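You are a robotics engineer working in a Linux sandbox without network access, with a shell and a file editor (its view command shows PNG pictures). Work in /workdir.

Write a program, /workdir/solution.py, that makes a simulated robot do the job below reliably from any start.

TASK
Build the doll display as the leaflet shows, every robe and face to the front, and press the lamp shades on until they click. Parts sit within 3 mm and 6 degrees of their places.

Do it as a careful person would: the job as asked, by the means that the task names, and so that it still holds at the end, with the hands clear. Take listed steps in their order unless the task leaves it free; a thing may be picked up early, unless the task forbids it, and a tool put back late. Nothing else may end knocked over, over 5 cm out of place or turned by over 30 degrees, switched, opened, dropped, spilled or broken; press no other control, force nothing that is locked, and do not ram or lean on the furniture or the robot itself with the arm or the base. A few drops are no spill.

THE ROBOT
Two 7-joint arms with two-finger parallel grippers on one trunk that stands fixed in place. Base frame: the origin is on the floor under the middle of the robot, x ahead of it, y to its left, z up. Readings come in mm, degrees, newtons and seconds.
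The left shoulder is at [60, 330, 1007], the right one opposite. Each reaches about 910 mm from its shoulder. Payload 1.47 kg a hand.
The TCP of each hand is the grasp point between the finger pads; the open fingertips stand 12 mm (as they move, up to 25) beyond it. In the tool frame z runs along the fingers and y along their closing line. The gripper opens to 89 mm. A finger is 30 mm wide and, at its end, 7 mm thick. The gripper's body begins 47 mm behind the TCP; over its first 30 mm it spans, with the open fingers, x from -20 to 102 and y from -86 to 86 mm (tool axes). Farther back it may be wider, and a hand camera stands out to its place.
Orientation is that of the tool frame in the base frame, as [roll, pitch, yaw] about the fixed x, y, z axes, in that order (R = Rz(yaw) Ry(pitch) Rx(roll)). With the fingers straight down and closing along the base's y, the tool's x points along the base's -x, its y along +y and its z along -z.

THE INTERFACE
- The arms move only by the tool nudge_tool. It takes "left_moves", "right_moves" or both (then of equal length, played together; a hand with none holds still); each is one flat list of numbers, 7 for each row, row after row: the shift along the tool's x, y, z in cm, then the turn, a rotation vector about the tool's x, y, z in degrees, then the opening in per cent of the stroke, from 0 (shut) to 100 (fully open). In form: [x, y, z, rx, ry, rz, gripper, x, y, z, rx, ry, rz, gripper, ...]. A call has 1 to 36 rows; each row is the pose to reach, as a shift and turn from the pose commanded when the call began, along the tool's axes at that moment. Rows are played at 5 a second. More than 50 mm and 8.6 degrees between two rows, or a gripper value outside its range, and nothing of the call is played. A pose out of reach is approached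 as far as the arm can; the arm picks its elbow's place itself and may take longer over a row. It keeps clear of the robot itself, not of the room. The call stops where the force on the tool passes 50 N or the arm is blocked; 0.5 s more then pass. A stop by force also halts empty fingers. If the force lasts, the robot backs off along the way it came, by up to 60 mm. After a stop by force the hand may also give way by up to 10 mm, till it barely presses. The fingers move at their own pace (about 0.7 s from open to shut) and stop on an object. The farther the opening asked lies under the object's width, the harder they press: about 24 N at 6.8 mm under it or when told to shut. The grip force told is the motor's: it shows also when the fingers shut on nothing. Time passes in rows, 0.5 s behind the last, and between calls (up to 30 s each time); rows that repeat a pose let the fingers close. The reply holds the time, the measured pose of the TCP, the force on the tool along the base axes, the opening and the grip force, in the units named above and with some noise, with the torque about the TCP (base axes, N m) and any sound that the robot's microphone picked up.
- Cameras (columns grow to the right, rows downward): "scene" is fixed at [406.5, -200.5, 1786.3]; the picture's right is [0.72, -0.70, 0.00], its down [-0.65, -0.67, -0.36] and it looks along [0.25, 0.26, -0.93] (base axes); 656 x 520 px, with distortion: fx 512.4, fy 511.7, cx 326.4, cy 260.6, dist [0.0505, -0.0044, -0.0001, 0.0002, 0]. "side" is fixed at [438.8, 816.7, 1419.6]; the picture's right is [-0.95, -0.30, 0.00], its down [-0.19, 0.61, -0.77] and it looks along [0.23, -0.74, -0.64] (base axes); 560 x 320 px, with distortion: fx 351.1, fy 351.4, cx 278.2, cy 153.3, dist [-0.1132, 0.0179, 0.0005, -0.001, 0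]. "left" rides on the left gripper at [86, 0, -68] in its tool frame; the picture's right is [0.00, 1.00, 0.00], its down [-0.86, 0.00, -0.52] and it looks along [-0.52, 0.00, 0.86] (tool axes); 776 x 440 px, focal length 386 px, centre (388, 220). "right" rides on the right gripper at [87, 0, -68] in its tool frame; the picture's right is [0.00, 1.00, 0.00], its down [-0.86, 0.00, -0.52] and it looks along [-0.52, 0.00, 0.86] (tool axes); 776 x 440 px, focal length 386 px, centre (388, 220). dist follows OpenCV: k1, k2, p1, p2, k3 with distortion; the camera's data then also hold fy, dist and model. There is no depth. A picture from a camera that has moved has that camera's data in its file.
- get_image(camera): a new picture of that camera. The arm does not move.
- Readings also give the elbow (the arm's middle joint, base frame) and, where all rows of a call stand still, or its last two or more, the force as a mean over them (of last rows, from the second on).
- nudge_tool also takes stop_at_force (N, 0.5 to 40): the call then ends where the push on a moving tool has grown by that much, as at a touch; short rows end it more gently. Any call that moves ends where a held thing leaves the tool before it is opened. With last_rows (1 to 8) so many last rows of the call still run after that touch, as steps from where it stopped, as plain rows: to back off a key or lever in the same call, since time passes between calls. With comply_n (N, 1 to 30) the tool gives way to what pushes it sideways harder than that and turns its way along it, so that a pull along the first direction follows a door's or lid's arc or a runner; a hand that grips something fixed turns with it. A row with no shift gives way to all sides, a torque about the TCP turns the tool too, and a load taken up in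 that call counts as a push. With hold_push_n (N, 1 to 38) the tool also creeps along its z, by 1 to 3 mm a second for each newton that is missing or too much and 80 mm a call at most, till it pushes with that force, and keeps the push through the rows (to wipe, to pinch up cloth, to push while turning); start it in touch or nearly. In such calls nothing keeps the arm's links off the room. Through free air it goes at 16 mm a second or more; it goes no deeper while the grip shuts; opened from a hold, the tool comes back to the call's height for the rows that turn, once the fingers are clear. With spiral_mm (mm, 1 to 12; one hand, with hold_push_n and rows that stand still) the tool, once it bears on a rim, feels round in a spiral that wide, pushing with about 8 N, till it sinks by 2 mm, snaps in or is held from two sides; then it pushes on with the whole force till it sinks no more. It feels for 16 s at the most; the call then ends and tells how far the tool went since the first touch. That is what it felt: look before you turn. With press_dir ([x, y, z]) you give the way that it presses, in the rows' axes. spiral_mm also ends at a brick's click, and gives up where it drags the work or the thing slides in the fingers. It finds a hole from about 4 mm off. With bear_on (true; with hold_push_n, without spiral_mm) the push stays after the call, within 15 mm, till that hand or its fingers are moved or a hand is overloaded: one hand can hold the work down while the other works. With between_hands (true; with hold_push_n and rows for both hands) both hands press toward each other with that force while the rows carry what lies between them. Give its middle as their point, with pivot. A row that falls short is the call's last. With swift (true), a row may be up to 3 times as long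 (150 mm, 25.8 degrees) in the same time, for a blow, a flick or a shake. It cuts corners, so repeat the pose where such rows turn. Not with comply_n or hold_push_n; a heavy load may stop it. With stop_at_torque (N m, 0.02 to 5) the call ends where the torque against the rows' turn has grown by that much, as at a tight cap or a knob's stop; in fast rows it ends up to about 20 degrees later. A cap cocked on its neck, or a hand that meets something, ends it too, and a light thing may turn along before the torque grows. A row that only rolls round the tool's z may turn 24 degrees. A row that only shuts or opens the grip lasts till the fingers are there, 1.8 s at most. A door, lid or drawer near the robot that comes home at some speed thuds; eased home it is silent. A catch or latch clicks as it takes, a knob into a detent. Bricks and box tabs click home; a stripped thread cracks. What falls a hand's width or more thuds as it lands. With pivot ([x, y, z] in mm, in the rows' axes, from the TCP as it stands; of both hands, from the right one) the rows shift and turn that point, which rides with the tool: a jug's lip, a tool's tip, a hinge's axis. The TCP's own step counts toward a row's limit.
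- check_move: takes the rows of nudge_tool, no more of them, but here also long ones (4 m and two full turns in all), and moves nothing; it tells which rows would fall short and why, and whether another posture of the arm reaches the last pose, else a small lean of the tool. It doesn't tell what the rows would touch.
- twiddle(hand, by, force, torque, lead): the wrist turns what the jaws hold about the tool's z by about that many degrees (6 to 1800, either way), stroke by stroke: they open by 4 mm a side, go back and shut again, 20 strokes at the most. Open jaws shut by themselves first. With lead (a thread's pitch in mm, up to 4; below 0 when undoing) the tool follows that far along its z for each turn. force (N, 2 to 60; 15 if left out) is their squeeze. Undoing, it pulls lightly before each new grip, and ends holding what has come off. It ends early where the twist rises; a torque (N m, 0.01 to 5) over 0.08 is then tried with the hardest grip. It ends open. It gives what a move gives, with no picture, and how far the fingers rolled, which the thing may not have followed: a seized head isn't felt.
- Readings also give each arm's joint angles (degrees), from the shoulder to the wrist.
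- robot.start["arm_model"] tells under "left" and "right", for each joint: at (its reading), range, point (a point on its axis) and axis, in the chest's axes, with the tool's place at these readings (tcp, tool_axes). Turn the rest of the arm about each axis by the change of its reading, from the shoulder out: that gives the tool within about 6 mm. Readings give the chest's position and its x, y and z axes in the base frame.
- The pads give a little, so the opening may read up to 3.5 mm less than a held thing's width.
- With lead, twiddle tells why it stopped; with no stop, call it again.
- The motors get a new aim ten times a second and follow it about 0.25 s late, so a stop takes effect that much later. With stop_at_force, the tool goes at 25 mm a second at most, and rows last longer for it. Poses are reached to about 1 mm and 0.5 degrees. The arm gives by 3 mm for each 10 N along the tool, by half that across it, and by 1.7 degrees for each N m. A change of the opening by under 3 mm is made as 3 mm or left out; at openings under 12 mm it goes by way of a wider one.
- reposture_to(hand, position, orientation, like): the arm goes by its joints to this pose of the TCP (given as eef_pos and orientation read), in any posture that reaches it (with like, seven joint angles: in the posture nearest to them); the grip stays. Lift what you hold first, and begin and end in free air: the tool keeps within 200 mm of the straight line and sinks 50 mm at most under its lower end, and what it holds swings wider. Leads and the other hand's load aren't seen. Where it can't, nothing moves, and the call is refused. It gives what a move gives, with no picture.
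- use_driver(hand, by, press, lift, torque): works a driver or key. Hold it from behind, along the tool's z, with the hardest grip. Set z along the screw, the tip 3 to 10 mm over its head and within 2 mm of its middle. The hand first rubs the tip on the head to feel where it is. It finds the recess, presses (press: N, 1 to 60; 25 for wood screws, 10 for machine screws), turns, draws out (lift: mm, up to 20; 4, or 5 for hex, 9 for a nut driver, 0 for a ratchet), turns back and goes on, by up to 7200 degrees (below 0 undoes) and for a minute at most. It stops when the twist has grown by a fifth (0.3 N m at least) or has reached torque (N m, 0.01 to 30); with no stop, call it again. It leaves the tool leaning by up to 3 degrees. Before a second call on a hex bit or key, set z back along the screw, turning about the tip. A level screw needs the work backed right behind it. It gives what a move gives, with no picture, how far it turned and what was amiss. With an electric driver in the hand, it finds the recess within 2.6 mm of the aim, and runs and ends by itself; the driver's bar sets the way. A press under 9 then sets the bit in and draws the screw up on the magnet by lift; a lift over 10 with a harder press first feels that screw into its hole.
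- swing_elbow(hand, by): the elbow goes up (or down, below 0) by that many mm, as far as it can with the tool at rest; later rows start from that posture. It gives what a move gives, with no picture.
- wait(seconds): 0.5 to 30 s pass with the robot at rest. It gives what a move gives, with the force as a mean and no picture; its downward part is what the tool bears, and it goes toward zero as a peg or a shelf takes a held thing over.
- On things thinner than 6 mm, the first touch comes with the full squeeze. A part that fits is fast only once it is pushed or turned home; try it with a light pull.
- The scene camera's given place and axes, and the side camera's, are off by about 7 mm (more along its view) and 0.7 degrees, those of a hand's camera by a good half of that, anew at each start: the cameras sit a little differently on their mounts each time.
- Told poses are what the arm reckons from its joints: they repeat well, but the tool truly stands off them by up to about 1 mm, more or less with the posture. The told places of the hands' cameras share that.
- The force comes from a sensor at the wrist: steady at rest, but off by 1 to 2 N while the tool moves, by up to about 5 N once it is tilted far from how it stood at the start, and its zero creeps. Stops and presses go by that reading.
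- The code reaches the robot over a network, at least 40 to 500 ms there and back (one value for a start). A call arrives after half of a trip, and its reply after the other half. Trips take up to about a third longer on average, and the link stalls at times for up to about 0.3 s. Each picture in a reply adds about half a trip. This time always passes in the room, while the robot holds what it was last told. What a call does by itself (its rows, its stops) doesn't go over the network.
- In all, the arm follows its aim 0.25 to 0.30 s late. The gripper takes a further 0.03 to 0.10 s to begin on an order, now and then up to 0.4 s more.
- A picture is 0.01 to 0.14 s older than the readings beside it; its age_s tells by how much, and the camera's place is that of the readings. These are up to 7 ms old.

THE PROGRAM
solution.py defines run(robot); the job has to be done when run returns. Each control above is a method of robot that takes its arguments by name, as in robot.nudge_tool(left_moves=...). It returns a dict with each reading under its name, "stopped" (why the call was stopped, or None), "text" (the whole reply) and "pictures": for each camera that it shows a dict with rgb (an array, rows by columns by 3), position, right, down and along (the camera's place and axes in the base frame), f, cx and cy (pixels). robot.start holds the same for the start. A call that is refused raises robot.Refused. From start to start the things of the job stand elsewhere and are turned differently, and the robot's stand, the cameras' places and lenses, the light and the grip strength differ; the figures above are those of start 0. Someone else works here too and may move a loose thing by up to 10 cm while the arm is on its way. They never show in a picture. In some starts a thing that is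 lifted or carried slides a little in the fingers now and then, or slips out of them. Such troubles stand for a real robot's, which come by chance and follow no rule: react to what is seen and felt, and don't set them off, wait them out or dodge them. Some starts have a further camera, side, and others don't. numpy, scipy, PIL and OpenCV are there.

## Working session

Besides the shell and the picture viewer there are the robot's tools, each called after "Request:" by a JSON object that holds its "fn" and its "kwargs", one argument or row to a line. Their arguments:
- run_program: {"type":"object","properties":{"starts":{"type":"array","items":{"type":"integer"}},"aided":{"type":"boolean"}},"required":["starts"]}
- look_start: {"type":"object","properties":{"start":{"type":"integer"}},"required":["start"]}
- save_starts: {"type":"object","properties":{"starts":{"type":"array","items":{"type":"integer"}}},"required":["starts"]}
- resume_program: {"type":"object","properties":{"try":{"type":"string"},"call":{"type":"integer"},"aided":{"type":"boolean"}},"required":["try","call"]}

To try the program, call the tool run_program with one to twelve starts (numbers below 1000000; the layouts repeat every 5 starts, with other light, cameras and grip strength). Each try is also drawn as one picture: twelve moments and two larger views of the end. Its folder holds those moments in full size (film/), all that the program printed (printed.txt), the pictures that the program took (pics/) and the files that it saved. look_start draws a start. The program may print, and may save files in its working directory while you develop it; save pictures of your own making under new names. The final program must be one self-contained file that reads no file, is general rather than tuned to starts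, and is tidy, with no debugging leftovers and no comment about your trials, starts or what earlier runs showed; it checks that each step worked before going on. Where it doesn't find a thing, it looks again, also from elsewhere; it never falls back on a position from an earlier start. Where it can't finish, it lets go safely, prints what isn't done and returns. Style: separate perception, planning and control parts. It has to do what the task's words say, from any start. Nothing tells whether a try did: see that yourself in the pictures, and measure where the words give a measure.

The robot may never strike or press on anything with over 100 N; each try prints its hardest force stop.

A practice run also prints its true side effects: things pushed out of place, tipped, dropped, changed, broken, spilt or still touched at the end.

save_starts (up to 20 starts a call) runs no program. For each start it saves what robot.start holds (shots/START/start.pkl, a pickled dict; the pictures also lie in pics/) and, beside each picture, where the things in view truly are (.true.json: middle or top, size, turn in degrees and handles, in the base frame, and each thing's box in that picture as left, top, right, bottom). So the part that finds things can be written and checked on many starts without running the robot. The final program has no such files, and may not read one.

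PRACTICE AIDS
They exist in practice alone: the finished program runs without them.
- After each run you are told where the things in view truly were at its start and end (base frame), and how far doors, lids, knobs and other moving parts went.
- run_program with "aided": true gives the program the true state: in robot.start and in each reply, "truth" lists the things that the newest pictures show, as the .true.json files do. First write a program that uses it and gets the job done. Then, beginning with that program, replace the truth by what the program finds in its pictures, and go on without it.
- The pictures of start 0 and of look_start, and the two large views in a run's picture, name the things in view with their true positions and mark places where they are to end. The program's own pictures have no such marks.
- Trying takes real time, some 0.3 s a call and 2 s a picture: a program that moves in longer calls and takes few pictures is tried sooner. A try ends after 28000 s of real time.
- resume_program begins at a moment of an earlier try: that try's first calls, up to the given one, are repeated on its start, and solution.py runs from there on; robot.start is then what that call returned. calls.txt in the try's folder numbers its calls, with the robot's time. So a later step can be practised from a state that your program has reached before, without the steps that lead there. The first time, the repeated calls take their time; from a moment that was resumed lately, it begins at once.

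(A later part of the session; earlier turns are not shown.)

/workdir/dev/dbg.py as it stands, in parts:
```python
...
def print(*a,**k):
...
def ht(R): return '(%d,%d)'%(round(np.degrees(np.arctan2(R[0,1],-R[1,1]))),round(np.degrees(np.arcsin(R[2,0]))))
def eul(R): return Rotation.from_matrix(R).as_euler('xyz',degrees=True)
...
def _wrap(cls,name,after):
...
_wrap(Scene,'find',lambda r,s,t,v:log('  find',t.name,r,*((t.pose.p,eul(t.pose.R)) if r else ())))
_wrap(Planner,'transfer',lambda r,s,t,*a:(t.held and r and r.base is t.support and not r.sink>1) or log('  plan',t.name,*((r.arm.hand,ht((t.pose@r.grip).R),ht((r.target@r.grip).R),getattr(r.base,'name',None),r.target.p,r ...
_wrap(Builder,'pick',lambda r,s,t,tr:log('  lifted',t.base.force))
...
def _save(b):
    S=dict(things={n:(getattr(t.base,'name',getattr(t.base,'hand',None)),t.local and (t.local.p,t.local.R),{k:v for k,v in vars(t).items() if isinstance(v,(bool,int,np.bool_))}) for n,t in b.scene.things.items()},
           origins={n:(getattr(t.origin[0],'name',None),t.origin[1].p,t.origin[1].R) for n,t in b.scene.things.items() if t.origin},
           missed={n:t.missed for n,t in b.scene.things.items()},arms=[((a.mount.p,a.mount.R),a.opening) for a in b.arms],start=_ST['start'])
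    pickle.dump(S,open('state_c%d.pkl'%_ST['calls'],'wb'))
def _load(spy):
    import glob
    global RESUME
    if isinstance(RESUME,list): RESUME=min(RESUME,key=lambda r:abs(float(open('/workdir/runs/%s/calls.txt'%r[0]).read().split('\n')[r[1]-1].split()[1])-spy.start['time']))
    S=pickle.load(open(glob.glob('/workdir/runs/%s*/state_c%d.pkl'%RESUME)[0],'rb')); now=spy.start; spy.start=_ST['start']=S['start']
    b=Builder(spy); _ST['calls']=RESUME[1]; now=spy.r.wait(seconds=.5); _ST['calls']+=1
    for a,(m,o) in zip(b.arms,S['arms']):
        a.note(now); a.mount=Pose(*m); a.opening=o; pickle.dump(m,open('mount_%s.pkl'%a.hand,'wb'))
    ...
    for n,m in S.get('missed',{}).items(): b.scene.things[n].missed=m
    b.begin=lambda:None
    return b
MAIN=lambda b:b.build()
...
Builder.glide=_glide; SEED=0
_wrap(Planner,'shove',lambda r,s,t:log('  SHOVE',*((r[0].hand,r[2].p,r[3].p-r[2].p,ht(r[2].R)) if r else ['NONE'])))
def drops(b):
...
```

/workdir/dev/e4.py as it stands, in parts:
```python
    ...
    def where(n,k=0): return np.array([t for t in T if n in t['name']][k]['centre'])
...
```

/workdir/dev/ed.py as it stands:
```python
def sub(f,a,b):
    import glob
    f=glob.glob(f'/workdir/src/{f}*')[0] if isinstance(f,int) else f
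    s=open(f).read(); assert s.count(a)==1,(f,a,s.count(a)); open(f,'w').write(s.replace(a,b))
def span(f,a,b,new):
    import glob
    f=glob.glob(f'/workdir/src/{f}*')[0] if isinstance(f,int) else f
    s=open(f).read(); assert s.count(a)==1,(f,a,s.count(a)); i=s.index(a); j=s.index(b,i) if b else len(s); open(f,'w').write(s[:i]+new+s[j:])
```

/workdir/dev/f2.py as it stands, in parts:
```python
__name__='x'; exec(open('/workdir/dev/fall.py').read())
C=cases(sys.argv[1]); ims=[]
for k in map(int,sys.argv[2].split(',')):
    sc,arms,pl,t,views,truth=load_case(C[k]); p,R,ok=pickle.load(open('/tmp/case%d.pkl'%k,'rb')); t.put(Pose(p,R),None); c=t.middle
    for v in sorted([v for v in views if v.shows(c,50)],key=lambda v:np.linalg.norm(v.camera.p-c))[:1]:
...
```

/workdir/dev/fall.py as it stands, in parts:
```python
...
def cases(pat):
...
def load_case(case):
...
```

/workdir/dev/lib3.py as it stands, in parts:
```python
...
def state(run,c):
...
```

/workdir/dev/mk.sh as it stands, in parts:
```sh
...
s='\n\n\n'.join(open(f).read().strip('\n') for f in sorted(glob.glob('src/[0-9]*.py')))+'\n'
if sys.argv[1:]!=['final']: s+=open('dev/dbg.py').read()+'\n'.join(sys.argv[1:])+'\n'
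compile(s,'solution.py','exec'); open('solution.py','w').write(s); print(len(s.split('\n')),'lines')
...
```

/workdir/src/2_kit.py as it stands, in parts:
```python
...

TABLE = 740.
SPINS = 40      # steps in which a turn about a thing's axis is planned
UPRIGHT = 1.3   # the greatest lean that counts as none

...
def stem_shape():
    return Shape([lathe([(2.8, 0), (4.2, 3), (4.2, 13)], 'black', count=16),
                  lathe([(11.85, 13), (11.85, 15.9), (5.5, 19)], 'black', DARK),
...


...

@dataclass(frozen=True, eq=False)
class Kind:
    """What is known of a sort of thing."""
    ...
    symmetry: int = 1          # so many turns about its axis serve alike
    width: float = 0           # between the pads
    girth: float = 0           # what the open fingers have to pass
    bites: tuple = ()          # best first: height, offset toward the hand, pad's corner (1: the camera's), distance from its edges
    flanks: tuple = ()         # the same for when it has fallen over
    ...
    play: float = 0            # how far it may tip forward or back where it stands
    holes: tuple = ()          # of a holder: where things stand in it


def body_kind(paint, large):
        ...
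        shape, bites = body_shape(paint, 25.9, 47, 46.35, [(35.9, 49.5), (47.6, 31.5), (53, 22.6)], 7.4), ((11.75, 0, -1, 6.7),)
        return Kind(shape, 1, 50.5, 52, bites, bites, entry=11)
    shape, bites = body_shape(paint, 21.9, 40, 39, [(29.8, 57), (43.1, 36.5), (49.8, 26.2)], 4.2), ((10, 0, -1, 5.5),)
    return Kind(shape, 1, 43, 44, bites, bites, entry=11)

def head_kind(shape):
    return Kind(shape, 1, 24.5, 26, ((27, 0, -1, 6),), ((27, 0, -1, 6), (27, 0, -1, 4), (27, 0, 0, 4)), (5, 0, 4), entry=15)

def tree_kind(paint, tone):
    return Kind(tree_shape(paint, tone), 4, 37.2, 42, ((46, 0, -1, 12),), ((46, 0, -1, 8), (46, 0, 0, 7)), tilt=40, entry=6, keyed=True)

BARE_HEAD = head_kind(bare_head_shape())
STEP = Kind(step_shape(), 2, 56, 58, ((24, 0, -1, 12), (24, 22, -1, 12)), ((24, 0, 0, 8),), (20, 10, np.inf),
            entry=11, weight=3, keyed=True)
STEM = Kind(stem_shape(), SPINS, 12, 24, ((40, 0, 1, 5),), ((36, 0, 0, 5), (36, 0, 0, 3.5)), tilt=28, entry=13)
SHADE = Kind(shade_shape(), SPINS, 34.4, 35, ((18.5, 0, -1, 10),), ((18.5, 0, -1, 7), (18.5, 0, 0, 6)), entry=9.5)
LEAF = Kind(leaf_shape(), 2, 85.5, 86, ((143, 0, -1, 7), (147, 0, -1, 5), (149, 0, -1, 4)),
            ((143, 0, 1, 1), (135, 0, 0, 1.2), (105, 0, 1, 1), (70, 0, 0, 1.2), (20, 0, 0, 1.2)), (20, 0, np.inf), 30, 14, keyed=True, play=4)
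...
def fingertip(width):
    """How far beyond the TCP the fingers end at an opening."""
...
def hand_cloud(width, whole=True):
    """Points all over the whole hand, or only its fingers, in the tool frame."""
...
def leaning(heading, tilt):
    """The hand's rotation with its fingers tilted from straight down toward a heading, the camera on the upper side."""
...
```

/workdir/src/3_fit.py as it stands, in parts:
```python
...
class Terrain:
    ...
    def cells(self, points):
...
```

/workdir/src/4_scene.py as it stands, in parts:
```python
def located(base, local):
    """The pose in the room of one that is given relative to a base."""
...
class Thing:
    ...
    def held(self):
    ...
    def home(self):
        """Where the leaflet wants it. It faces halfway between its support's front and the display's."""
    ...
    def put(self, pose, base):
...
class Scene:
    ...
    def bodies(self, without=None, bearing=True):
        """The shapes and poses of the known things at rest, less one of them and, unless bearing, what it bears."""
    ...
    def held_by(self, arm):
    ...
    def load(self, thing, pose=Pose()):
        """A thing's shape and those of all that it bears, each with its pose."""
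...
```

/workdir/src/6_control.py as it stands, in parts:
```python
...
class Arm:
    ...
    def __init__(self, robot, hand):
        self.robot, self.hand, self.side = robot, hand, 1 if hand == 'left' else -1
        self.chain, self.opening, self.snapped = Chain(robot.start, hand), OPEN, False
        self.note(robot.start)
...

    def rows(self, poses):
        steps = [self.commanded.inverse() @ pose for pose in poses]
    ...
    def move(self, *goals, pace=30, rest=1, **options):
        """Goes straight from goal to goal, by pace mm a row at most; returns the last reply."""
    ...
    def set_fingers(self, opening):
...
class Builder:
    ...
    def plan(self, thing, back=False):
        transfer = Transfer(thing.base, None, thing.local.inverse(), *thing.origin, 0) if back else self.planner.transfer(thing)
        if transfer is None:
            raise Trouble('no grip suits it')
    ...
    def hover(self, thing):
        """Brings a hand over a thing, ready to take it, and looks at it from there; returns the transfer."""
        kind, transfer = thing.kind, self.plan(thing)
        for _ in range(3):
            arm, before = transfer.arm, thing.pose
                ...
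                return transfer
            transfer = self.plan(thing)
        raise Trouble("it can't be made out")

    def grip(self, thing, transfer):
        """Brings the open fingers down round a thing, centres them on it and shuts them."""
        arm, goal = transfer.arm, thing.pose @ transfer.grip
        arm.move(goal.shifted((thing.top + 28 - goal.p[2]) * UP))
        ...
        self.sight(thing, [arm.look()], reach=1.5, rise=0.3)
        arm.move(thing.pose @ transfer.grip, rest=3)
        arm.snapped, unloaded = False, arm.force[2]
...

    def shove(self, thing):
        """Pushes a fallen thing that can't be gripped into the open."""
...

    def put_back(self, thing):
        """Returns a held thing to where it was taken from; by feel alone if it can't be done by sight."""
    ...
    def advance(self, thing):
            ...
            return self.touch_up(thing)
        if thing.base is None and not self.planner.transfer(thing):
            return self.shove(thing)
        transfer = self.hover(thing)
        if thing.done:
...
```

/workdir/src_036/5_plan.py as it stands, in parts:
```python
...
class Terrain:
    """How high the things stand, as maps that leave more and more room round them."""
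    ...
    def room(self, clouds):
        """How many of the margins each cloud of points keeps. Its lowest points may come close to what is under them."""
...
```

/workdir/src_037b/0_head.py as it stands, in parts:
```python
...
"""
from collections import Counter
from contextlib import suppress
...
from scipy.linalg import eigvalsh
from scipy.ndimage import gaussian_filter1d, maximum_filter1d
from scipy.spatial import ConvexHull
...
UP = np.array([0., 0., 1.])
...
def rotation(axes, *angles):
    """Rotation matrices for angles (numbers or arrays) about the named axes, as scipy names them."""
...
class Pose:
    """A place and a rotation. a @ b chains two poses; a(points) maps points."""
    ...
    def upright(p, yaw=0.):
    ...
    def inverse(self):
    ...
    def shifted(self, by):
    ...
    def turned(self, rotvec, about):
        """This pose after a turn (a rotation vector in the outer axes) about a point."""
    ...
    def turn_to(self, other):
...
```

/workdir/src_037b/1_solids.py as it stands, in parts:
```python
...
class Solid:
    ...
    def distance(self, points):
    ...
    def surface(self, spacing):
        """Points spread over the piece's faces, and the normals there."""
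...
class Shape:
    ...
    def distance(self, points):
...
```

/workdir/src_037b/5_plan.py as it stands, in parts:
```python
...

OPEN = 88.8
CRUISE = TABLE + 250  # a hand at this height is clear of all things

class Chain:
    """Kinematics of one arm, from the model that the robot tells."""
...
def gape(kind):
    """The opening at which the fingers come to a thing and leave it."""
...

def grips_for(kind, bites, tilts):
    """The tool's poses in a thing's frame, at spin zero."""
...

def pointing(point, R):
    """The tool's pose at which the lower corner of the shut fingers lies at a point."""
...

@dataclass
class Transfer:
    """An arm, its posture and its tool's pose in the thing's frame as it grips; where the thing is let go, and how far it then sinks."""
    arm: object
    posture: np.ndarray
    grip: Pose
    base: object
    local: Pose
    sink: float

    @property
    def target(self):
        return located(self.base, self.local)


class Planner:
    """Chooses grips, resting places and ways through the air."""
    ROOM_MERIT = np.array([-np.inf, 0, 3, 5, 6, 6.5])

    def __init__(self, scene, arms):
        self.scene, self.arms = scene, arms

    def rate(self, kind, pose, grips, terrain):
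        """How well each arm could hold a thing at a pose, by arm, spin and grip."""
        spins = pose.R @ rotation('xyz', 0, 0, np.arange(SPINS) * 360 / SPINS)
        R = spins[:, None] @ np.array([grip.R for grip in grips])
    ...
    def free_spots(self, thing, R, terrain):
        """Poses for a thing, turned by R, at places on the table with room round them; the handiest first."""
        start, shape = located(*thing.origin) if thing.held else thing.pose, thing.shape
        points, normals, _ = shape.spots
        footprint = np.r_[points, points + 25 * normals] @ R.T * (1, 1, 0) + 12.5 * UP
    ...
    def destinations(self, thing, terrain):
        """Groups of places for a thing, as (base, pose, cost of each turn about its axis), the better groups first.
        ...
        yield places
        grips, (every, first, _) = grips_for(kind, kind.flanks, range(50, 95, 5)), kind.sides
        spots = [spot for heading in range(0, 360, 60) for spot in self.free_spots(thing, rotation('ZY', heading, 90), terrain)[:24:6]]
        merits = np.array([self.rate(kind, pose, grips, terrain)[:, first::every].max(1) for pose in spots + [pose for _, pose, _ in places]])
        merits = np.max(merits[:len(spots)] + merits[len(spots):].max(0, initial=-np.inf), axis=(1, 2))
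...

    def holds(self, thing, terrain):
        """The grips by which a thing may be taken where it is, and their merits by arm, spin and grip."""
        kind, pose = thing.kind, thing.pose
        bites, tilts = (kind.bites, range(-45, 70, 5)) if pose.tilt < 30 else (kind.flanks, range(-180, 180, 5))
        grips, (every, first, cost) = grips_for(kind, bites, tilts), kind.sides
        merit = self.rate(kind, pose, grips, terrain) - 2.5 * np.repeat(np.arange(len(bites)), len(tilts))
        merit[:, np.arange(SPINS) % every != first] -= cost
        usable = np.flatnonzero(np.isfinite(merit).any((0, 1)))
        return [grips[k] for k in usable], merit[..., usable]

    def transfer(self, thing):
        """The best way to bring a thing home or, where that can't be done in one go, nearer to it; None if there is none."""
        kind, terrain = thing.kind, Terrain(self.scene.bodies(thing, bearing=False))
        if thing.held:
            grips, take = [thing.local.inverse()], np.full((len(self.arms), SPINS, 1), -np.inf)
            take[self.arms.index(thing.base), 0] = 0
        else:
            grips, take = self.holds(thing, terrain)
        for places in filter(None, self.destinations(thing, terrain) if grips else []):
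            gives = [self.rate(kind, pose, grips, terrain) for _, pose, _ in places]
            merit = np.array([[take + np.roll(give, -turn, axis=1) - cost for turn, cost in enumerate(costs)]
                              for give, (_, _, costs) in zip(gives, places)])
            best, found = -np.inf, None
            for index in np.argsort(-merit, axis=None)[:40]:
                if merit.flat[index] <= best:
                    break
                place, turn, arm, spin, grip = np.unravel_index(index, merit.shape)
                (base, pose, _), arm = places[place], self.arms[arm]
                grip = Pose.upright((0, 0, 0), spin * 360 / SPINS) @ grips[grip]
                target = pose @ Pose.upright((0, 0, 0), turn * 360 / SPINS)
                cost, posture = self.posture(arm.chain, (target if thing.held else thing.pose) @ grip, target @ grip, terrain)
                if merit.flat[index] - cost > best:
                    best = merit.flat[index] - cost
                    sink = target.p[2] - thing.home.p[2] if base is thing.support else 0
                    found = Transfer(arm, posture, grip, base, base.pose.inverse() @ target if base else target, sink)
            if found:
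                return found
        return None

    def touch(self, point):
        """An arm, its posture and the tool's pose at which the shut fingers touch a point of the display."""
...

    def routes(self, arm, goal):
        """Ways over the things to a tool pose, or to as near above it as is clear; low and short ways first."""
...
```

View /tmp/a.png

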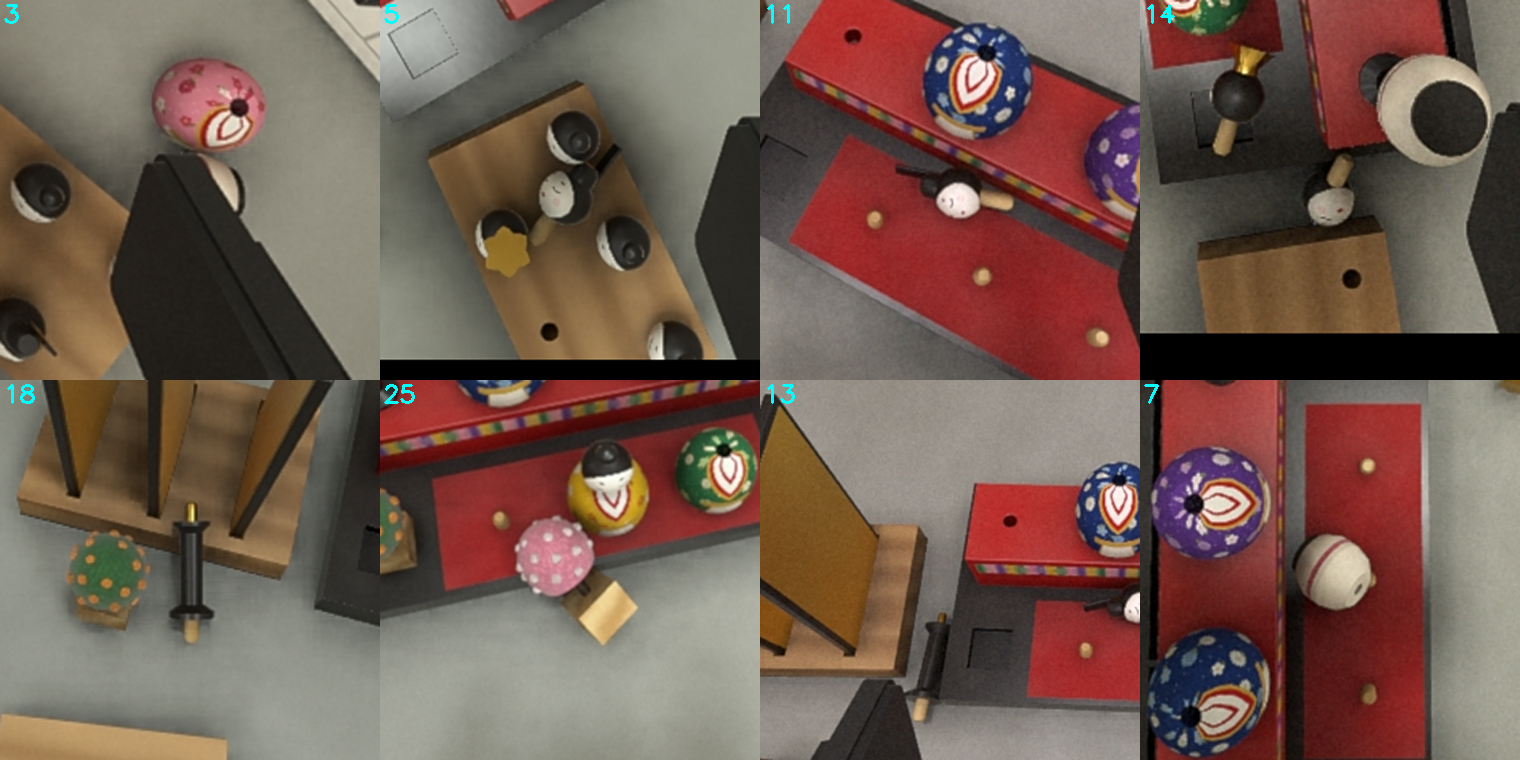

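```bash
cd /workdir; grep -n "gape(\|kind.width\|\.girth" src/*.py | cut -c1-150; cat dev/u3.py
```

```text
src/5_plan.py:93:def gape(kind):
src/5_plan.py:95:    return min(OPEN, kind.girth + 9)
src/5_plan.py:100:    return [Pose((-near, 0, height), leaning(0, tilt)) @ Pose((corner * (inset - 15), 0, inset + 1 - fingertip(kind.width)))
src/5_plan.py:142:        cloud = np.r_[hand_cloud(gape(kind)), hand_cloud(kind.width, False)]
src/6_control.py:200:        if abs(arm.width - thing.kind.width) > 4:
src/6_control.py:216:            arm.opening, below = gape(kind), thing.top + 35 - goal.p[2]
src/6_control.py:251:            arm.set_fingers(gape(thing.kind))
src/6_control.py:328:        arm.set_fingers(gape(thing.kind))
src/6_control.py:346:        arm.opening = gape(upper.kind)
src/6_control.py:423:            if held and abs(arm.width - held.kind.width) > 4:
# offline: random lying poses along the carry, multi-step plans
exec(open('/workdir/dev/lib3.py').read())
import re
def starts(run):
    out={}
    for l in open('/workdir/runs/%s/log.txt'%run):
        m=re.search(r'c(\d+)\] ===== (.*) 1$',l)
        if m: out.setdefault(m.group(2),int(m.group(1)))
    return out
rng=np.random.default_rng(int(sys.argv[3]) if len(sys.argv)>3 else 0)
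def tilts(n):
    if 'hatted' in n: return [68,100,116]
    if 'crowned' in n: return [68,95]
    if 'head' in n: return [68]
    if 'shade' in n: return [90,90,180]
    if 'leaf' in n: return [90]
    return [{'body':87,'stem':93,'tree':83}[n.split()[-1]]]
stat={}
for k in range(int(sys.argv[2])):
    run='036_start%d'%rng.choice([45,47,48,49,43,50,52]); S=starts(run)
    n=rng.choice([n for n in S if re.search(sys.argv[1],n) and n!='step'])
    sc,arms,pl,st=state(run,S[n]); t=sc.things[n]; T=Terrain(sc.bodies(t))
    for _ in range(200):
        R=rotation('ZYZ',rng.uniform(0,360),rng.choice(tilts(n)),0 if 'leaf' in n else rng.uniform(0,360))
        u=rng.uniform(); c=t.pose.p*u+t.home.p*(1-u)+rng.normal(size=3)*40; c[2]=0
        P=Pose(c-R@t.shape.centre*(1,1,0)+UP*(TABLE-(t.shape.points@R[2]).min()),R); pts=P(np.r_[t.shape.points,t.shape.spots[0]])
        if c[0]>520 and np.all(T.maps[1][T.cells(pts)]<=TABLE): break
    else: continue
    t.put(P,None); line='%s %s at %s top->%d tilt %d:'%(run[-2:],n,c[:2].astype(int),np.degrees(np.arctan2(R[1,2],R[0,2])),P.tilt); t0=time.time(); ok=False
    for j in range(8):
        tr=pl.transfer(t)
        if tr is None: 
            g,m=pl.holds(t,T); cl=P(t.shape.points); gap=min((o.distance(p.inverse()(cl)).min(),i) for i,(o,p) in enumerate(sc.bodies(t)))
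            line+=' NONE takes %d gap %.0f'%(np.isfinite(m).sum(),gap[0])
            if len(g): line+=' rel %s'%sorted({int(round(np.degrees(np.arctan2(x.R[2,0],-x.R[2,2])))) for x in g})[::3]
            sh=pl.shove(t)
            if not sh: break
            w=sh[3].p-sh[2].p; line+=' SHOVE %s %s'%(w[:2].astype(int),ht(sh[2].R)); c=t.pose(t.shape.centre)
            t.put(t.pose.shifted(w-5*unit(w)),None); continue
        a,b=t.pose@tr.grip,tr.target@tr.grip
        f=tr.arm.chain.follow(tr.posture,b)
        line+=' %s%s>%s%s%s'%(tr.arm.hand[0],ht(a.R),ht(b.R),'' if f is not None else '*',(tr.base.name[:6] if tr.base else 'lie' if tr.target.tilt>30 else 'tab'))
        P=tr.target.shifted(-tr.sink*UP)
        if P.tilt>30 and 'head' in n:
            R=P.R; d=t.pose.tilt-90; ax=unit(np.cross(UP,R[:,2])); P=P.turned(d*ax,P(27*UP))
        t.put(P,tr.base)
        if tr.base is t.support and abs(t.turn)<3: ok=True; break
    stat.setdefault(n.split()[-1],[]).append(ok)
    if not ok or len(sys.argv)>4: print(line.replace(', ',','),'%.0fs'%(time.time()-t0),flush=True)
print({k:'%d/%d'%(sum(v),len(v)) for k,v in stat.items()})
```

```bash
cd /workdir; python3 -c "import numpy; print(numpy.__version__)"; python3 - <<'E'
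exec(open('dev/ed.py').read())
sub(2,"TABLE = 740.\n","TABLE = 740.\nOPEN = 88.8     # the fingers' widest opening\n")
sub(5,"OPEN = 88.8\n","")
sub(2,"(4.2, 13)], 'black', count=16)","(4.2, 13)], 'wood', count=16)")
sub(2,'''@dataclass(frozen=True, eq=False)
class Kind:''','''@dataclass(frozen=True)
class Jaws:
    """The fingers' opening when they are shut on a thing, and when they come to it or leave it."""
    shut: float
    open: float


@dataclass(frozen=True, eq=False)
class Kind:''')
sub(2,'''    width: float = 0           # between the pads
    girth: float = 0           # what the open fingers have to pass
''','''    jaws: Jaws = None          # for its usual grips
''')
sub(2,"1, 50.5, 52,","1, Jaws(50.5, 61),"); sub(2,"1, 43, 44,","1, Jaws(43, 53),"); sub(2,"1, 24.5, 26,","1, Jaws(24.5, 35),")
sub(2,"4, 37.2, 42,","4, Jaws(37.2, 51),"); sub(2,"2, 56, 58,","2, Jaws(56, 67),"); sub(2,"SPINS, 12, 24,","SPINS, Jaws(12, 33),")
sub(2,"SPINS, 34.4, 35,","SPINS, Jaws(34.4, 44),"); sub(2,"2, 85.5, 86,","2, Jaws(85.5, OPEN),")
span(5,"def gape(kind):","def grips_for","")
sub(5,"fingertip(kind.width)))","fingertip(kind.jaws.shut)))")
sub(5,'''def pointing(point, R):''','''def pinches(shape, pose):
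    """Tool poses at which the pads meet a shape from opposite sides in any way, each with its width and what speaks against it.

    The shape's two sides are mapped in cells of 2 mm. The pads must meet much the same width whether they are a little off or not.
    """
    def covered(sides, half, lag):
        return np.maximum.accumulate(maximum_filter1d(sides, 2 * half + 1, axis=-2), axis=-1)[..., ::2, lag:lag + sides.shape[-1] - 2]

    skin = pose(np.concatenate([points for solid in shape.solids for points in (solid.points, solid.surface(shape.radius / 20)[0])]))
    for R in leaning(*np.mgrid[-180:180:10, 0:61:20].reshape(2, -1)):
        local, middle = skin @ R, pose(shape.centre) @ R
        corner = local.min(0) - (14, 0, 0)
        x, _, z = ((local - corner) // 2).astype(int).T
        sides = np.full((2, x.max() + 8, z.max() + 4), -9999.)
        np.maximum.at(sides, ([[0], [1]], x, z), np.outer((1, -1), local[:, 1]))
        inner, outer, chord = covered(sides, 6, 0), covered(sides, 8, 2), covered(maximum_filter(sides[0], 5) + sides[1], 6, 0)
        doubt = outer.sum(0) - np.minimum(inner.sum(0), chord)
        for i, k in np.argwhere((doubt < 2.5) & (chord > 8) & (chord < OPEN - 7)):
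            width = inner[:, i, k].sum()
            at = np.array([corner[0] + 4 * i + 1, inner[0, i, k] - width / 2, corner[2] + 2 * k + 5 - fingertip(width)])
            if R[2] @ at + fingertip(width) * R[2, 2] - 13 * abs(R[2, 0]) > TABLE:
                yield Pose(R @ at, R), width, doubt[i, k] + width / 30 + abs(at[0] - middle[0]) / 12


def pointing(point, R):''')
sub(0,"gaussian_filter1d, maximum_filter1d","gaussian_filter1d, maximum_filter, maximum_filter1d")
span(5,"@dataclass\nclass Transfer","class Planner",'''@dataclass
class Transfer:
    """How a thing is gripped at its start (the tool's pose is in the thing's frame), where it is let go, and how far it then sinks."""
    arm: object
    posture: np.ndarray
    jaws: Jaws
    start: Pose
    grip: Pose
    base: object
    local: Pose
    sink: float = 0

    @property
    def target(self):
        return located(self.base, self.local)

    def taking(self, pose):
        """The tool's pose for the grip when the thing turns out to be a little off its start. The hand doesn't roll with it."""
        hub = self.grip(12 * UP) * UP
        return (self.start @ self.grip).turned(self.start.turn_to(pose) * UP, self.start(hub)).shifted(pose(hub) - self.start(hub))


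''')
sub(5,'''    def rate(self, kind, pose, grips, terrain):
        """How well each arm could hold a thing at a pose, by arm, spin and grip."""
        spins = pose.R @ rotation('xyz', 0, 0, np.arange(SPINS) * 360 / SPINS)''','''    def rate(self, kind, jaws, pose, grips, terrain, spins=SPINS):
        """How well each arm could hold a thing at a pose, by arm, spin and grip."""
        spins = pose.R @ rotation('xyz', 0, 0, np.arange(spins) * 360 / spins)''')
sub(5,"hand_cloud(gape(kind)), hand_cloud(kind.width, False)","hand_cloud(jaws.open), hand_cloud(jaws.shut, False)")
sub(5,"self.rate(kind, pose, grips, terrain)[:, first::every]","self.rate(kind, kind.jaws, pose, grips, terrain)[:, first::every]")
sub(5,"""        grips, (every, first, _) = grips_for(kind, kind.flanks, range(50, 95, 5)), kind.sides""","""        grips, (every, first, _) = grips_for(kind, kind.flanks, range(50, 95, 5)), kind.sides""")
span(5,"    def holds(self","    def touch(self",'''    def holds(self, thing, terrain):
        """Sets of grips by which a thing may be taken, the usual ones first: jaws, grips, and merits by arm, spin and grip."""
        kind, pose, first_spin = thing.kind, thing.pose, np.where(np.arange(SPINS) == 0, 0, -np.inf)[:, None]
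        if thing.held:
            yield thing.base.jaws, [thing.local.inverse()], np.array([first_spin - (0 if arm is thing.base else np.inf) for arm in self.arms])
            return
        bites, tilts = (kind.bites, range(-45, 70, 5)) if pose.tilt < 30 else (kind.flanks, range(-180, 180, 5))
        grips, (every, first, cost) = grips_for(kind, bites, tilts), kind.sides
        merit = self.rate(kind, kind.jaws, pose, grips, terrain) - 2.5 * np.repeat(np.arange(len(bites)), len(tilts))
        merit[:, np.arange(SPINS) % every != first] -= cost
        usable = np.flatnonzero(np.isfinite(merit).any((0, 1)))
        yield kind.jaws, [grips[k] for k in usable], merit[..., usable]
        itself, groups, sets = Terrain([(thing.shape, pose)]), defaultdict(list), []
        for tool, width, cost in pinches(thing.shape, pose) if thing.base is None else ():
            groups[Jaws(2 * round(width / 2), 2 * round(width / 2) + 7)].append((pose.inverse() @ tool, cost))
        for jaws, group in groups.items():
            grips, costs = zip(*group)
            merit = self.rate(kind, jaws, pose, grips, terrain, 1) - costs
            best = [k for k in np.argsort(-merit.max((0, 1)))[:60] if itself.room((pose @ grips[k])(hand_cloud(jaws.open)))][:12]
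            sets.append((jaws, [grips[k] for k in best], merit[..., best] + first_spin))
        yield from sorted(sets, key=lambda entry: -entry[2].max(initial=-np.inf))[:4]

    def transfer(self, thing):
        """The best way to bring a thing home or, where that can't be done in one go, nearer to it; None if there is none."""
        terrain = Terrain(self.scene.bodies(thing, bearing=False))
        options = (self.match(thing, *hold, places, terrain) for hold in self.holds(thing, terrain) if np.isfinite(hold[2]).any()
                   for places in self.destinations(thing, terrain) if places)
        return next(filter(None, options), None)

    def match(self, thing, jaws, grips, take, places, terrain):
        """The best transfer by one of the grips to one of the places, or None."""
        gives = [self.rate(thing.kind, jaws, pose, grips, terrain) for _, pose, _ in places]
        merit = np.array([[take + np.roll(give, -turn, axis=1) - cost for turn, cost in enumerate(costs)]
                          for give, (_, _, costs) in zip(gives, places)])
        best, found = -np.inf, None
        for index in np.argsort(-merit, axis=None)[:40]:
            if merit.flat[index] <= best:
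                break
            place, turn, arm, spin, grip = np.unravel_index(index, merit.shape)
            (base, pose, _), arm = places[place], self.arms[arm]
            grip = Pose.upright((0, 0, 0), spin * 360 / SPINS) @ grips[grip]
            target = pose @ Pose.upright((0, 0, 0), turn * 360 / SPINS)
            cost, posture = self.posture(arm.chain, (target if thing.held else thing.pose) @ grip, target @ grip, terrain)
            if merit.flat[index] - cost > best:
                best, sink = merit.flat[index] - cost, target.p[2] - thing.home.p[2] if base is thing.support else 0
                found = Transfer(arm, posture, jaws, thing.pose, grip, base, base.pose.inverse() @ target if base else target, sink)
        return found

''')
sub(0,"import Counter","import Counter, defaultdict")
s=open('src/5_plan.py').read(); a=s.index("    def shove(self"); b=s.index("    def routes("); open('dev/shove_plan.txt','w').write(s[a:b]); open('src/5_plan.py','w').write(s[:a]+s[b:])
s=open('src/6_control.py').read(); a=s.index("    def shove(self"); b=s.index("    def put_back("); open('dev/shove_ctl.txt','w').write(s[a:b]); open('src/6_control.py','w').write(s[:a]+s[b:])
sub(6,"""        if thing.base is None and not self.planner.transfer(thing):
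            return self.shove(thing)
""","")
sub(6,"self.chain, self.opening, self.snapped = Chain(robot.start, hand), OPEN, False","self.chain, self.opening, self.jaws, self.snapped = Chain(robot.start, hand), OPEN, None, False")
sub(6,"    def rows(self, poses):",'''    @property
    def gripping(self):
        """Whether the fingers stand as far apart as their load is wide."""
        return abs(self.width - self.jaws.shut) < 4

    def rows(self, poses):''')
sub(6,"if abs(arm.width - thing.kind.width) > 4:","if not arm.gripping:")
sub(6,"if held and abs(arm.width - held.kind.width) > 4:","if held and not arm.gripping:")
sub(6,"""        transfer = Transfer(thing.base, None, thing.local.inverse(), *thing.origin, 0) if back else self.planner.transfer(thing)
""","""        if back:
            return Transfer(thing.base, None, thing.base.jaws, thing.pose, thing.local.inverse(), *thing.origin)
        transfer = self.planner.transfer(thing)
""")
sub(6,"""        kind, transfer = thing.kind, self.plan(thing)
""","""        transfer = self.plan(thing)
""")
sub(6,"""            arm.opening, below = gape(kind), thing.top""","""            arm.jaws, arm.opening, below = transfer.jaws, transfer.jaws.open, thing.top""")
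sub(6,"arm, goal = transfer.arm, thing.pose @ transfer.grip","arm, goal = transfer.arm, transfer.taking(thing.pose)")
sub(6,"arm.move(thing.pose @ transfer.grip, rest=3)","arm.move(transfer.taking(thing.pose), rest=3)")
sub(6,"""            arm.set_fingers(gape(thing.kind))
            thing.put(pose""","""            arm.set_fingers(arm.jaws.open)
            thing.put(pose""")
sub(6,"        arm.set_fingers(gape(thing.kind))\n","        arm.set_fingers(arm.jaws.open)\n")
sub(6,"        arm.opening = gape(upper.kind)\n","        arm.jaws, arm.opening = upper.kind.jaws, upper.kind.jaws.open\n")
sub('dev/dbg.py',"_wrap(Planner,'shove'","0 and _wrap(Planner,'shove'")
sub('dev/dbg.py',"'grip',r.grip.p,eul(r.grip.R))","'grip',r.grip.p,eul(r.grip.R),'PINCH %s'%r.jaws if r.jaws!=t.kind.jaws else '')")
sub('dev/dbg.py',"missed={n","jaws=[a.jaws and (a.jaws.shut,a.jaws.open) for a in b.arms],missed={n")
sub('dev/dbg.py',"    b.begin=lambda:None\n","    for a,j in zip(b.arms,S.get('jaws',[None]*2)): a.jaws=Jaws(*j) if j else (b.scene.held_by(a) or b.scene.parts[0]).kind.jaws\n    b.begin=lambda:None\n")
E
cat > dev/f3.py <<'E'
# plans for the stored results of f1
__name__='x'; exec(open('/workdir/dev/fall.py').read())
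C=cases(sys.argv[1])
for k in map(int,sys.argv[2].split(',')):
    sc,arms,pl,t,views,truth=load_case(C[k]); p,R,ok=pickle.load(open('/tmp/case%d.pkl'%k,'rb')); t.put(Pose(p,R),None); t0=time.time()
    tr=pl.transfer(t); T=Terrain(sc.bodies(t))
    print(k,t.name,'%.0fs'%(time.time()-t0),tr and (tr.jaws,ht((t.pose@tr.grip).R),ht((tr.target@tr.grip).R),getattr(tr.base,'name',None),int(tr.target.tilt),'room',T.room((t.pose@tr.grip)(hand_cloud(tr.jaws.open)))),[(j.shut,len(g),round(m.max(initial=-99),1)) for j,g,m in pl.holds(t,T)],flush=True)
E
OMP_NUM_THREADS=1 python3 dev/f3.py '037_start5[34678]' 3,5,11,14,18,25
```

```text
2.3.5
3 right shade 2s (Jaws(shut=40, open=47), (10, 40), (2, 46), None, 90, 'room', np.int64(3)) [(34.4, 0, np.float64(-99.0)), (40, 12, np.float64(1.5)), (38, 12, np.float64(0.7)), (36, 12, np.float64(-0.2)), (34, 12, np.float64(-0.6))]
5 hatted head 2s (Jaws(shut=24, open=31), (60, 20), (33, 19), None, 89, 'room', np.int64(1)) [(24.5, 0, np.float64(-99.0)), (24, 12, np.float64(-6.9)), (44, 12, np.float64(-7.8)), (46, 12, np.float64(-9.5)), (62, 12, np.float64(-12.0))]
11 hatted head 2s (Jaws(shut=46, open=53), (10, 60), (-98, 38), None, 89, 'room', np.int64(1)) [(24.5, 0, np.float64(-99.0)), (46, 12, np.float64(-4.8)), (48, 12, np.float64(-5.1)), (30, 12, np.float64(-99.0)), (62, 12, np.float64(-99.0))]
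14 left bare head 2s (Jaws(shut=24, open=31), (80, 40), (132, 11), None, 90, 'room', np.int64(2)) [(24.5, 0, np.float64(-99.0)), (24, 12, np.float64(-2.2)), (26, 12, np.float64(-4.4)), (22, 12, np.float64(-6.4)), (34, 12, np.float64(-99.0))]
18 left stem 2s (Jaws(shut=22, open=29), (20, 40), (4, 15), None, 89, 'room', np.int64(3)) [(12, 0, np.float64(-99.0)), (22, 12, np.float64(-1.0)), (24, 12, np.float64(-1.7)), (20, 12, np.float64(-2.3)), (18, 12, np.float64(-2.7))]
25 pink tree 4s (Jaws(shut=26, open=33), (30, 40), (-1, 1), None, 89, 'room', np.int64(4)) [(37.2, 0, np.float64(-99.0)), (26, 12, np.float64(3.5)), (38, 12, np.float64(3.3)), (36, 12, np.float64(3.0)), (30, 12, np.float64(1.8))]
```

```bash
cd /workdir; python3 - <<'E'
exec(open('dev/ed.py').read())
span('dev/u3.py',"            g,m=pl.holds","        a,b=t.pose@tr.grip","""            cl=P(t.shape.points); gap=min((o.distance(p.inverse()(cl)).min(),i) for i,(o,p) in enumerate(sc.bodies(t)))
            line+=' NONE gap %.0f %s'%(gap[0],[(j.shut,len(g),int(m.max(initial=-99).clip(-99))) for j,g,m in pl.holds(t,T)]); break
        if tr.jaws!=t.kind.jaws: line+=' P%d'%tr.jaws.shut
""")
sub('dev/u3.py',"        if c[0]>520 and np.all(T.maps[1][T.cells(pts)]<=TABLE): break","""        H=T.maps[1][T.cells(pts)]
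        if 520<c[0]<850 and np.ptp(H)<1.5 and H.max()<765: P=P.shifted((H.max()-TABLE)*UP); break""")
E
export OMP_NUM_THREADS=1; (timeout 570 python3 dev/u3.py 'head' 60 1 > /tmp/u0.txt 2>&1 &) ; timeout 570 python3 dev/u3.py 'body|stem|shade|tree|leaf' 60 2 > /tmp/u1.txt 2>&1; sleep 30; cut -c1-230 /tmp/u0.txt /tmp/u1.txt
```

```text
47 left bare head at [754 -99] top->-162 tilt 68: NONE gap 2 [(24.5,0,-99),(28,12,-2),(30,12,-3),(8,12,-99),(10,10,-99)] 3s
50 hatted head at [ 709 -180] top->-127 tilt 116: P36 r(-20,40)>(59,-1)lie r(-60,24)>(0,50)lie l(0,39)>(0,65)lie l(0,44)>(0,70)lie r(0,39)>(0,65)lie l(0,29)>(0,55)lie r(0,29)>(0,55)lie r(0,19)>(0,45)lie 11s
50 hatted head at [ 703 -228] top->35 tilt 116: r(30,33)>(0,60)lie l(0,19)>(0,45)lie r(0,39)>(0,65)lie l(0,39)>(0,65)lie r(0,44)>(0,70)lie r(0,39)>(0,65)lie l(0,39)>(0,65)lie r(0,44)>(0,70)lie 11s
{'stem': '11/11', 'tree': '13/13', 'body': '24/24', 'shade': '5/5'}
```

```bash
cd /workdir; cut -c1-200 /tmp/u0.txt | tail -n +4; python3 - <<'E'
exec(open('dev/ed.py').read())
sub(2,"    holes: tuple = ()          # of","    repose: float = 88         # its lean when it lies on the table\n    holes: tuple = ()          # of")
sub(2,"(5, 0, 4), entry=15)","(5, 0, 4), entry=15, repose=70)")
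sub(5,"rotation('ZY', heading, 90), terrain)[:24:6]]","rotation('ZY', heading, kind.repose), terrain)[:24:6]]")
sub('dev/u3.py',"return [68,100,116]","return [68,87,100]"); sub('dev/u3.py',"if 'head' in n: return [68]","if 'head' in n: return [68,68,118]")
sub('dev/u3.py',"d=t.pose.tilt-90;","d=min(t.pose.tilt,100 if 'bare' not in n else 68)-70;")
sub('dev/u3.py',"for j,g,m in pl.holds(t,T)]); break","for j,g,m in pl.holds(t,T)]); pickle.dump((run,S[n],n,t.pose.p,t.pose.R),open('/tmp/none%s_%d.pkl'%(sys.argv[3],k),'wb')); line+=' k%d'%k; break")
E
export OMP_NUM_THREADS=1; (timeout 570 python3 dev/u3.py 'head' 70 1 > /tmp/u0.txt 2>&1 &) ; timeout 570 python3 dev/u3.py 'leaf|head' 70 3 > /tmp/u1.txt 2>&1; sleep 20; cut -c1-230 /tmp/u0.txt /tmp/u1.txt
```

```text
47 left bare head at [704 -30] top->12 tilt 118: NONE gap 0 [(24.5,0,-99),(8,12,2),(6,12,1),(10,12,1),(32,12,-8)] k4 11s
48 hatted head at [ 751 -114] top->177 tilt 100: NONE gap 7 [(24.5,0,-99),(8,12,-5),(10,12,-5),(64,12,-9),(24,12,-99)] k8 4s

{'head': '56/60'}
49 left bare head at [702 169] top->56 tilt 68: NONE gap -0 [(24.5,0,-99),(26,12,-99),(28,12,-99),(22,12,-99),(24,12,-99)] k19 3s
52 left bare head at [702 -62] top->-57 tilt 117: NONE gap -0 [(24.5,0,-99),(8,12,4),(36,12,2),(34,12,2),(10,12,1)] k25 8s
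43 hatted head at [ 724 -196] top->33 tilt 100: NONE gap 0 [(24.5,0,-99),(8,12,0),(6,12,0),(62,12,-5),(10,12,-6)] k28 6s
52 left leaf at [826 347] top->105 tilt 90: NONE gap 30 [(85.5,0,-99),(80,0,-99),(44,0,-99),(52,0,-99),(82,1,-99)] k31 0s
{'head': '37/40', 'leaf': '0/1'}
```

```bash
cd /workdir; python3 - <<'E'
exec(open('dev/ed.py').read())
span(5,"        spots = [spot for heading in range(0, 360, 60)","    def holds(",'''        onward = np.max([self.rate(kind, kind.jaws, pose, grips, terrain)[:, first::every].max(1) for _, pose, _ in places], axis=0)
        for lean in kind.repose, thing.source.tilt:
            spots = [spot for heading in range(0, 360, 60) for spot in self.free_spots(thing, rotation('ZY', heading, lean), terrain)[:24:6]]
            merits = [np.max(self.rate(kind, kind.jaws, spot, grips, terrain)[:, first::every].max(1) + onward, initial=-99) for spot in spots]
            yield [(None, spots[k], np.full(SPINS, -merits[k])) for k in np.argsort(merits)[-8:]]

''')
sub(5,"""        start, shape = located(*thing.origin) if thing.held else thing.pose, thing.shape
""","""        start, shape = thing.source, thing.shape
""")
sub(4,"""    @property
    def middle(self):""","""    @property
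    def source(self):
        \"\"\"Its pose where it last rested.\"\"\"
        return located(*self.origin) if self.held else self.pose

    @property
    def middle(self):""")
sub(5,"(chord > 8) & (chord < OPEN - 7)","(np.minimum(inner.sum(0), chord) > 7) & (chord < OPEN - 7)")
E
grep -n "places\b" src/5_plan.py | head -20
cat > dev/u4.py <<'E'
exec(open('/workdir/dev/lib3.py').read())
for f in sys.argv[1:]:
    run,c,n,p,R=pickle.load(open(f,'rb')); sc,arms,pl,st=state(run,c); t=sc.things[n]; t.put(Pose(p,R),None); tr=pl.transfer(t)
    print(f,n,tr and (tr.jaws,ht((t.pose@tr.grip).R),ht((tr.target@tr.grip).R),getattr(tr.base,'name',None),int(tr.target.tilt)))
E
python3 dev/u4.py /tmp/none*.pkl
```

```text
151:    """Chooses grips, resting places and ways through the air."""
188:        """Poses for a thing, turned by R, at places on the table with room round them; the handiest first."""
199:        """Groups of places for a thing, as (base, pose, cost of each turn about its axis), the better groups first.
211:        places = [] if kind.keyed else [(thing.support, home, 0.5 * turns)]
213:            places += [(thing.holder, Pose.upright(hole.p, hole.yaw if kind.keyed else home.yaw), right if kind.keyed else 0.5 * turns)
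216:            places += [(None, spot, 0.5 * turns) for spot in self.free_spots(thing, home.R, terrain)[:9:3]]
217:        yield places
219:        onward = np.max([self.rate(kind, kind.jaws, pose, grips, terrain)[:, first::every].max(1) for _, pose, _ in places], axis=0)
250:        options = (self.match(thing, *hold, places, terrain) for hold in self.holds(thing, terrain) if np.isfinite(hold[2]).any()
251:                   for places in self.destinations(thing, terrain) if places)
254:    def match(self, thing, jaws, grips, take, places, terrain):
255:        """The best transfer by one of the grips to one of the places, or None."""
256:        gives = [self.rate(thing.kind, jaws, pose, grips, terrain) for _, pose, _ in places]
258:                          for give, (_, _, costs) in zip(gives, places)])
264:            (base, pose, _), arm = places[place], self.arms[arm]
/tmp/none1_4.pkl left bare head (Jaws(shut=8, open=15), (30, 40), (-42, 40), None, 118)
/tmp/none1_8.pkl hatted head (Jaws(shut=8, open=15), (10, 20), (132, 20), None, 100)
/tmp/none3_19.pkl left bare head None
/tmp/none3_25.pkl left bare head (Jaws(shut=8, open=15), (-60, 40), (-60, 40), None, 117)
/tmp/none3_28.pkl hatted head (Jaws(shut=8, open=15), (30, 40), (-4, 40), None, 100)
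/tmp/none3_31.pkl left leaf None
```

```bash
cd /workdir; python3 - <<'E'
exec(open('dev/ed.py').read())
sub(5,"for _, pose, _ in places], axis=0)","for _, pose, _ in places],\n                        axis=0, initial=-np.inf)")
E
python3 dev/u4.py /tmp/none3_25.pkl; cat dev/mk.sh; dev/mk.sh "LIMIT=4" "DROP=0.3" "DROPS='body|head|stem|shade|tree|leaf'" "MAIN=drops"; python3 -c "import ast;ast.parse(open('solution.py').read())"; python3 -m pyflakes solution.py 2>&1 | head
```

```text
/tmp/none3_25.pkl left bare head (Jaws(shut=8, open=15), (-60, 40), (-60, 40), None, 117)
#!/bin/bash
# mk.sh [extra python lines] -> dev build ; mk.sh final -> clean build
cd /workdir; python3 - "$@" <<'P'
import sys,glob
s='\n\n\n'.join(open(f).read().strip('\n') for f in sorted(glob.glob('src/[0-9]*.py')))+'\n'
if sys.argv[1:]!=['final']: s+=open('dev/dbg.py').read()+'\n'.join(sys.argv[1:])+'\n'
compile(s,'solution.py','exec'); open('solution.py','w').write(s); print(len(s.split('\n')),'lines')
P
2106 lines
python3.13: No module named pyflakes
```

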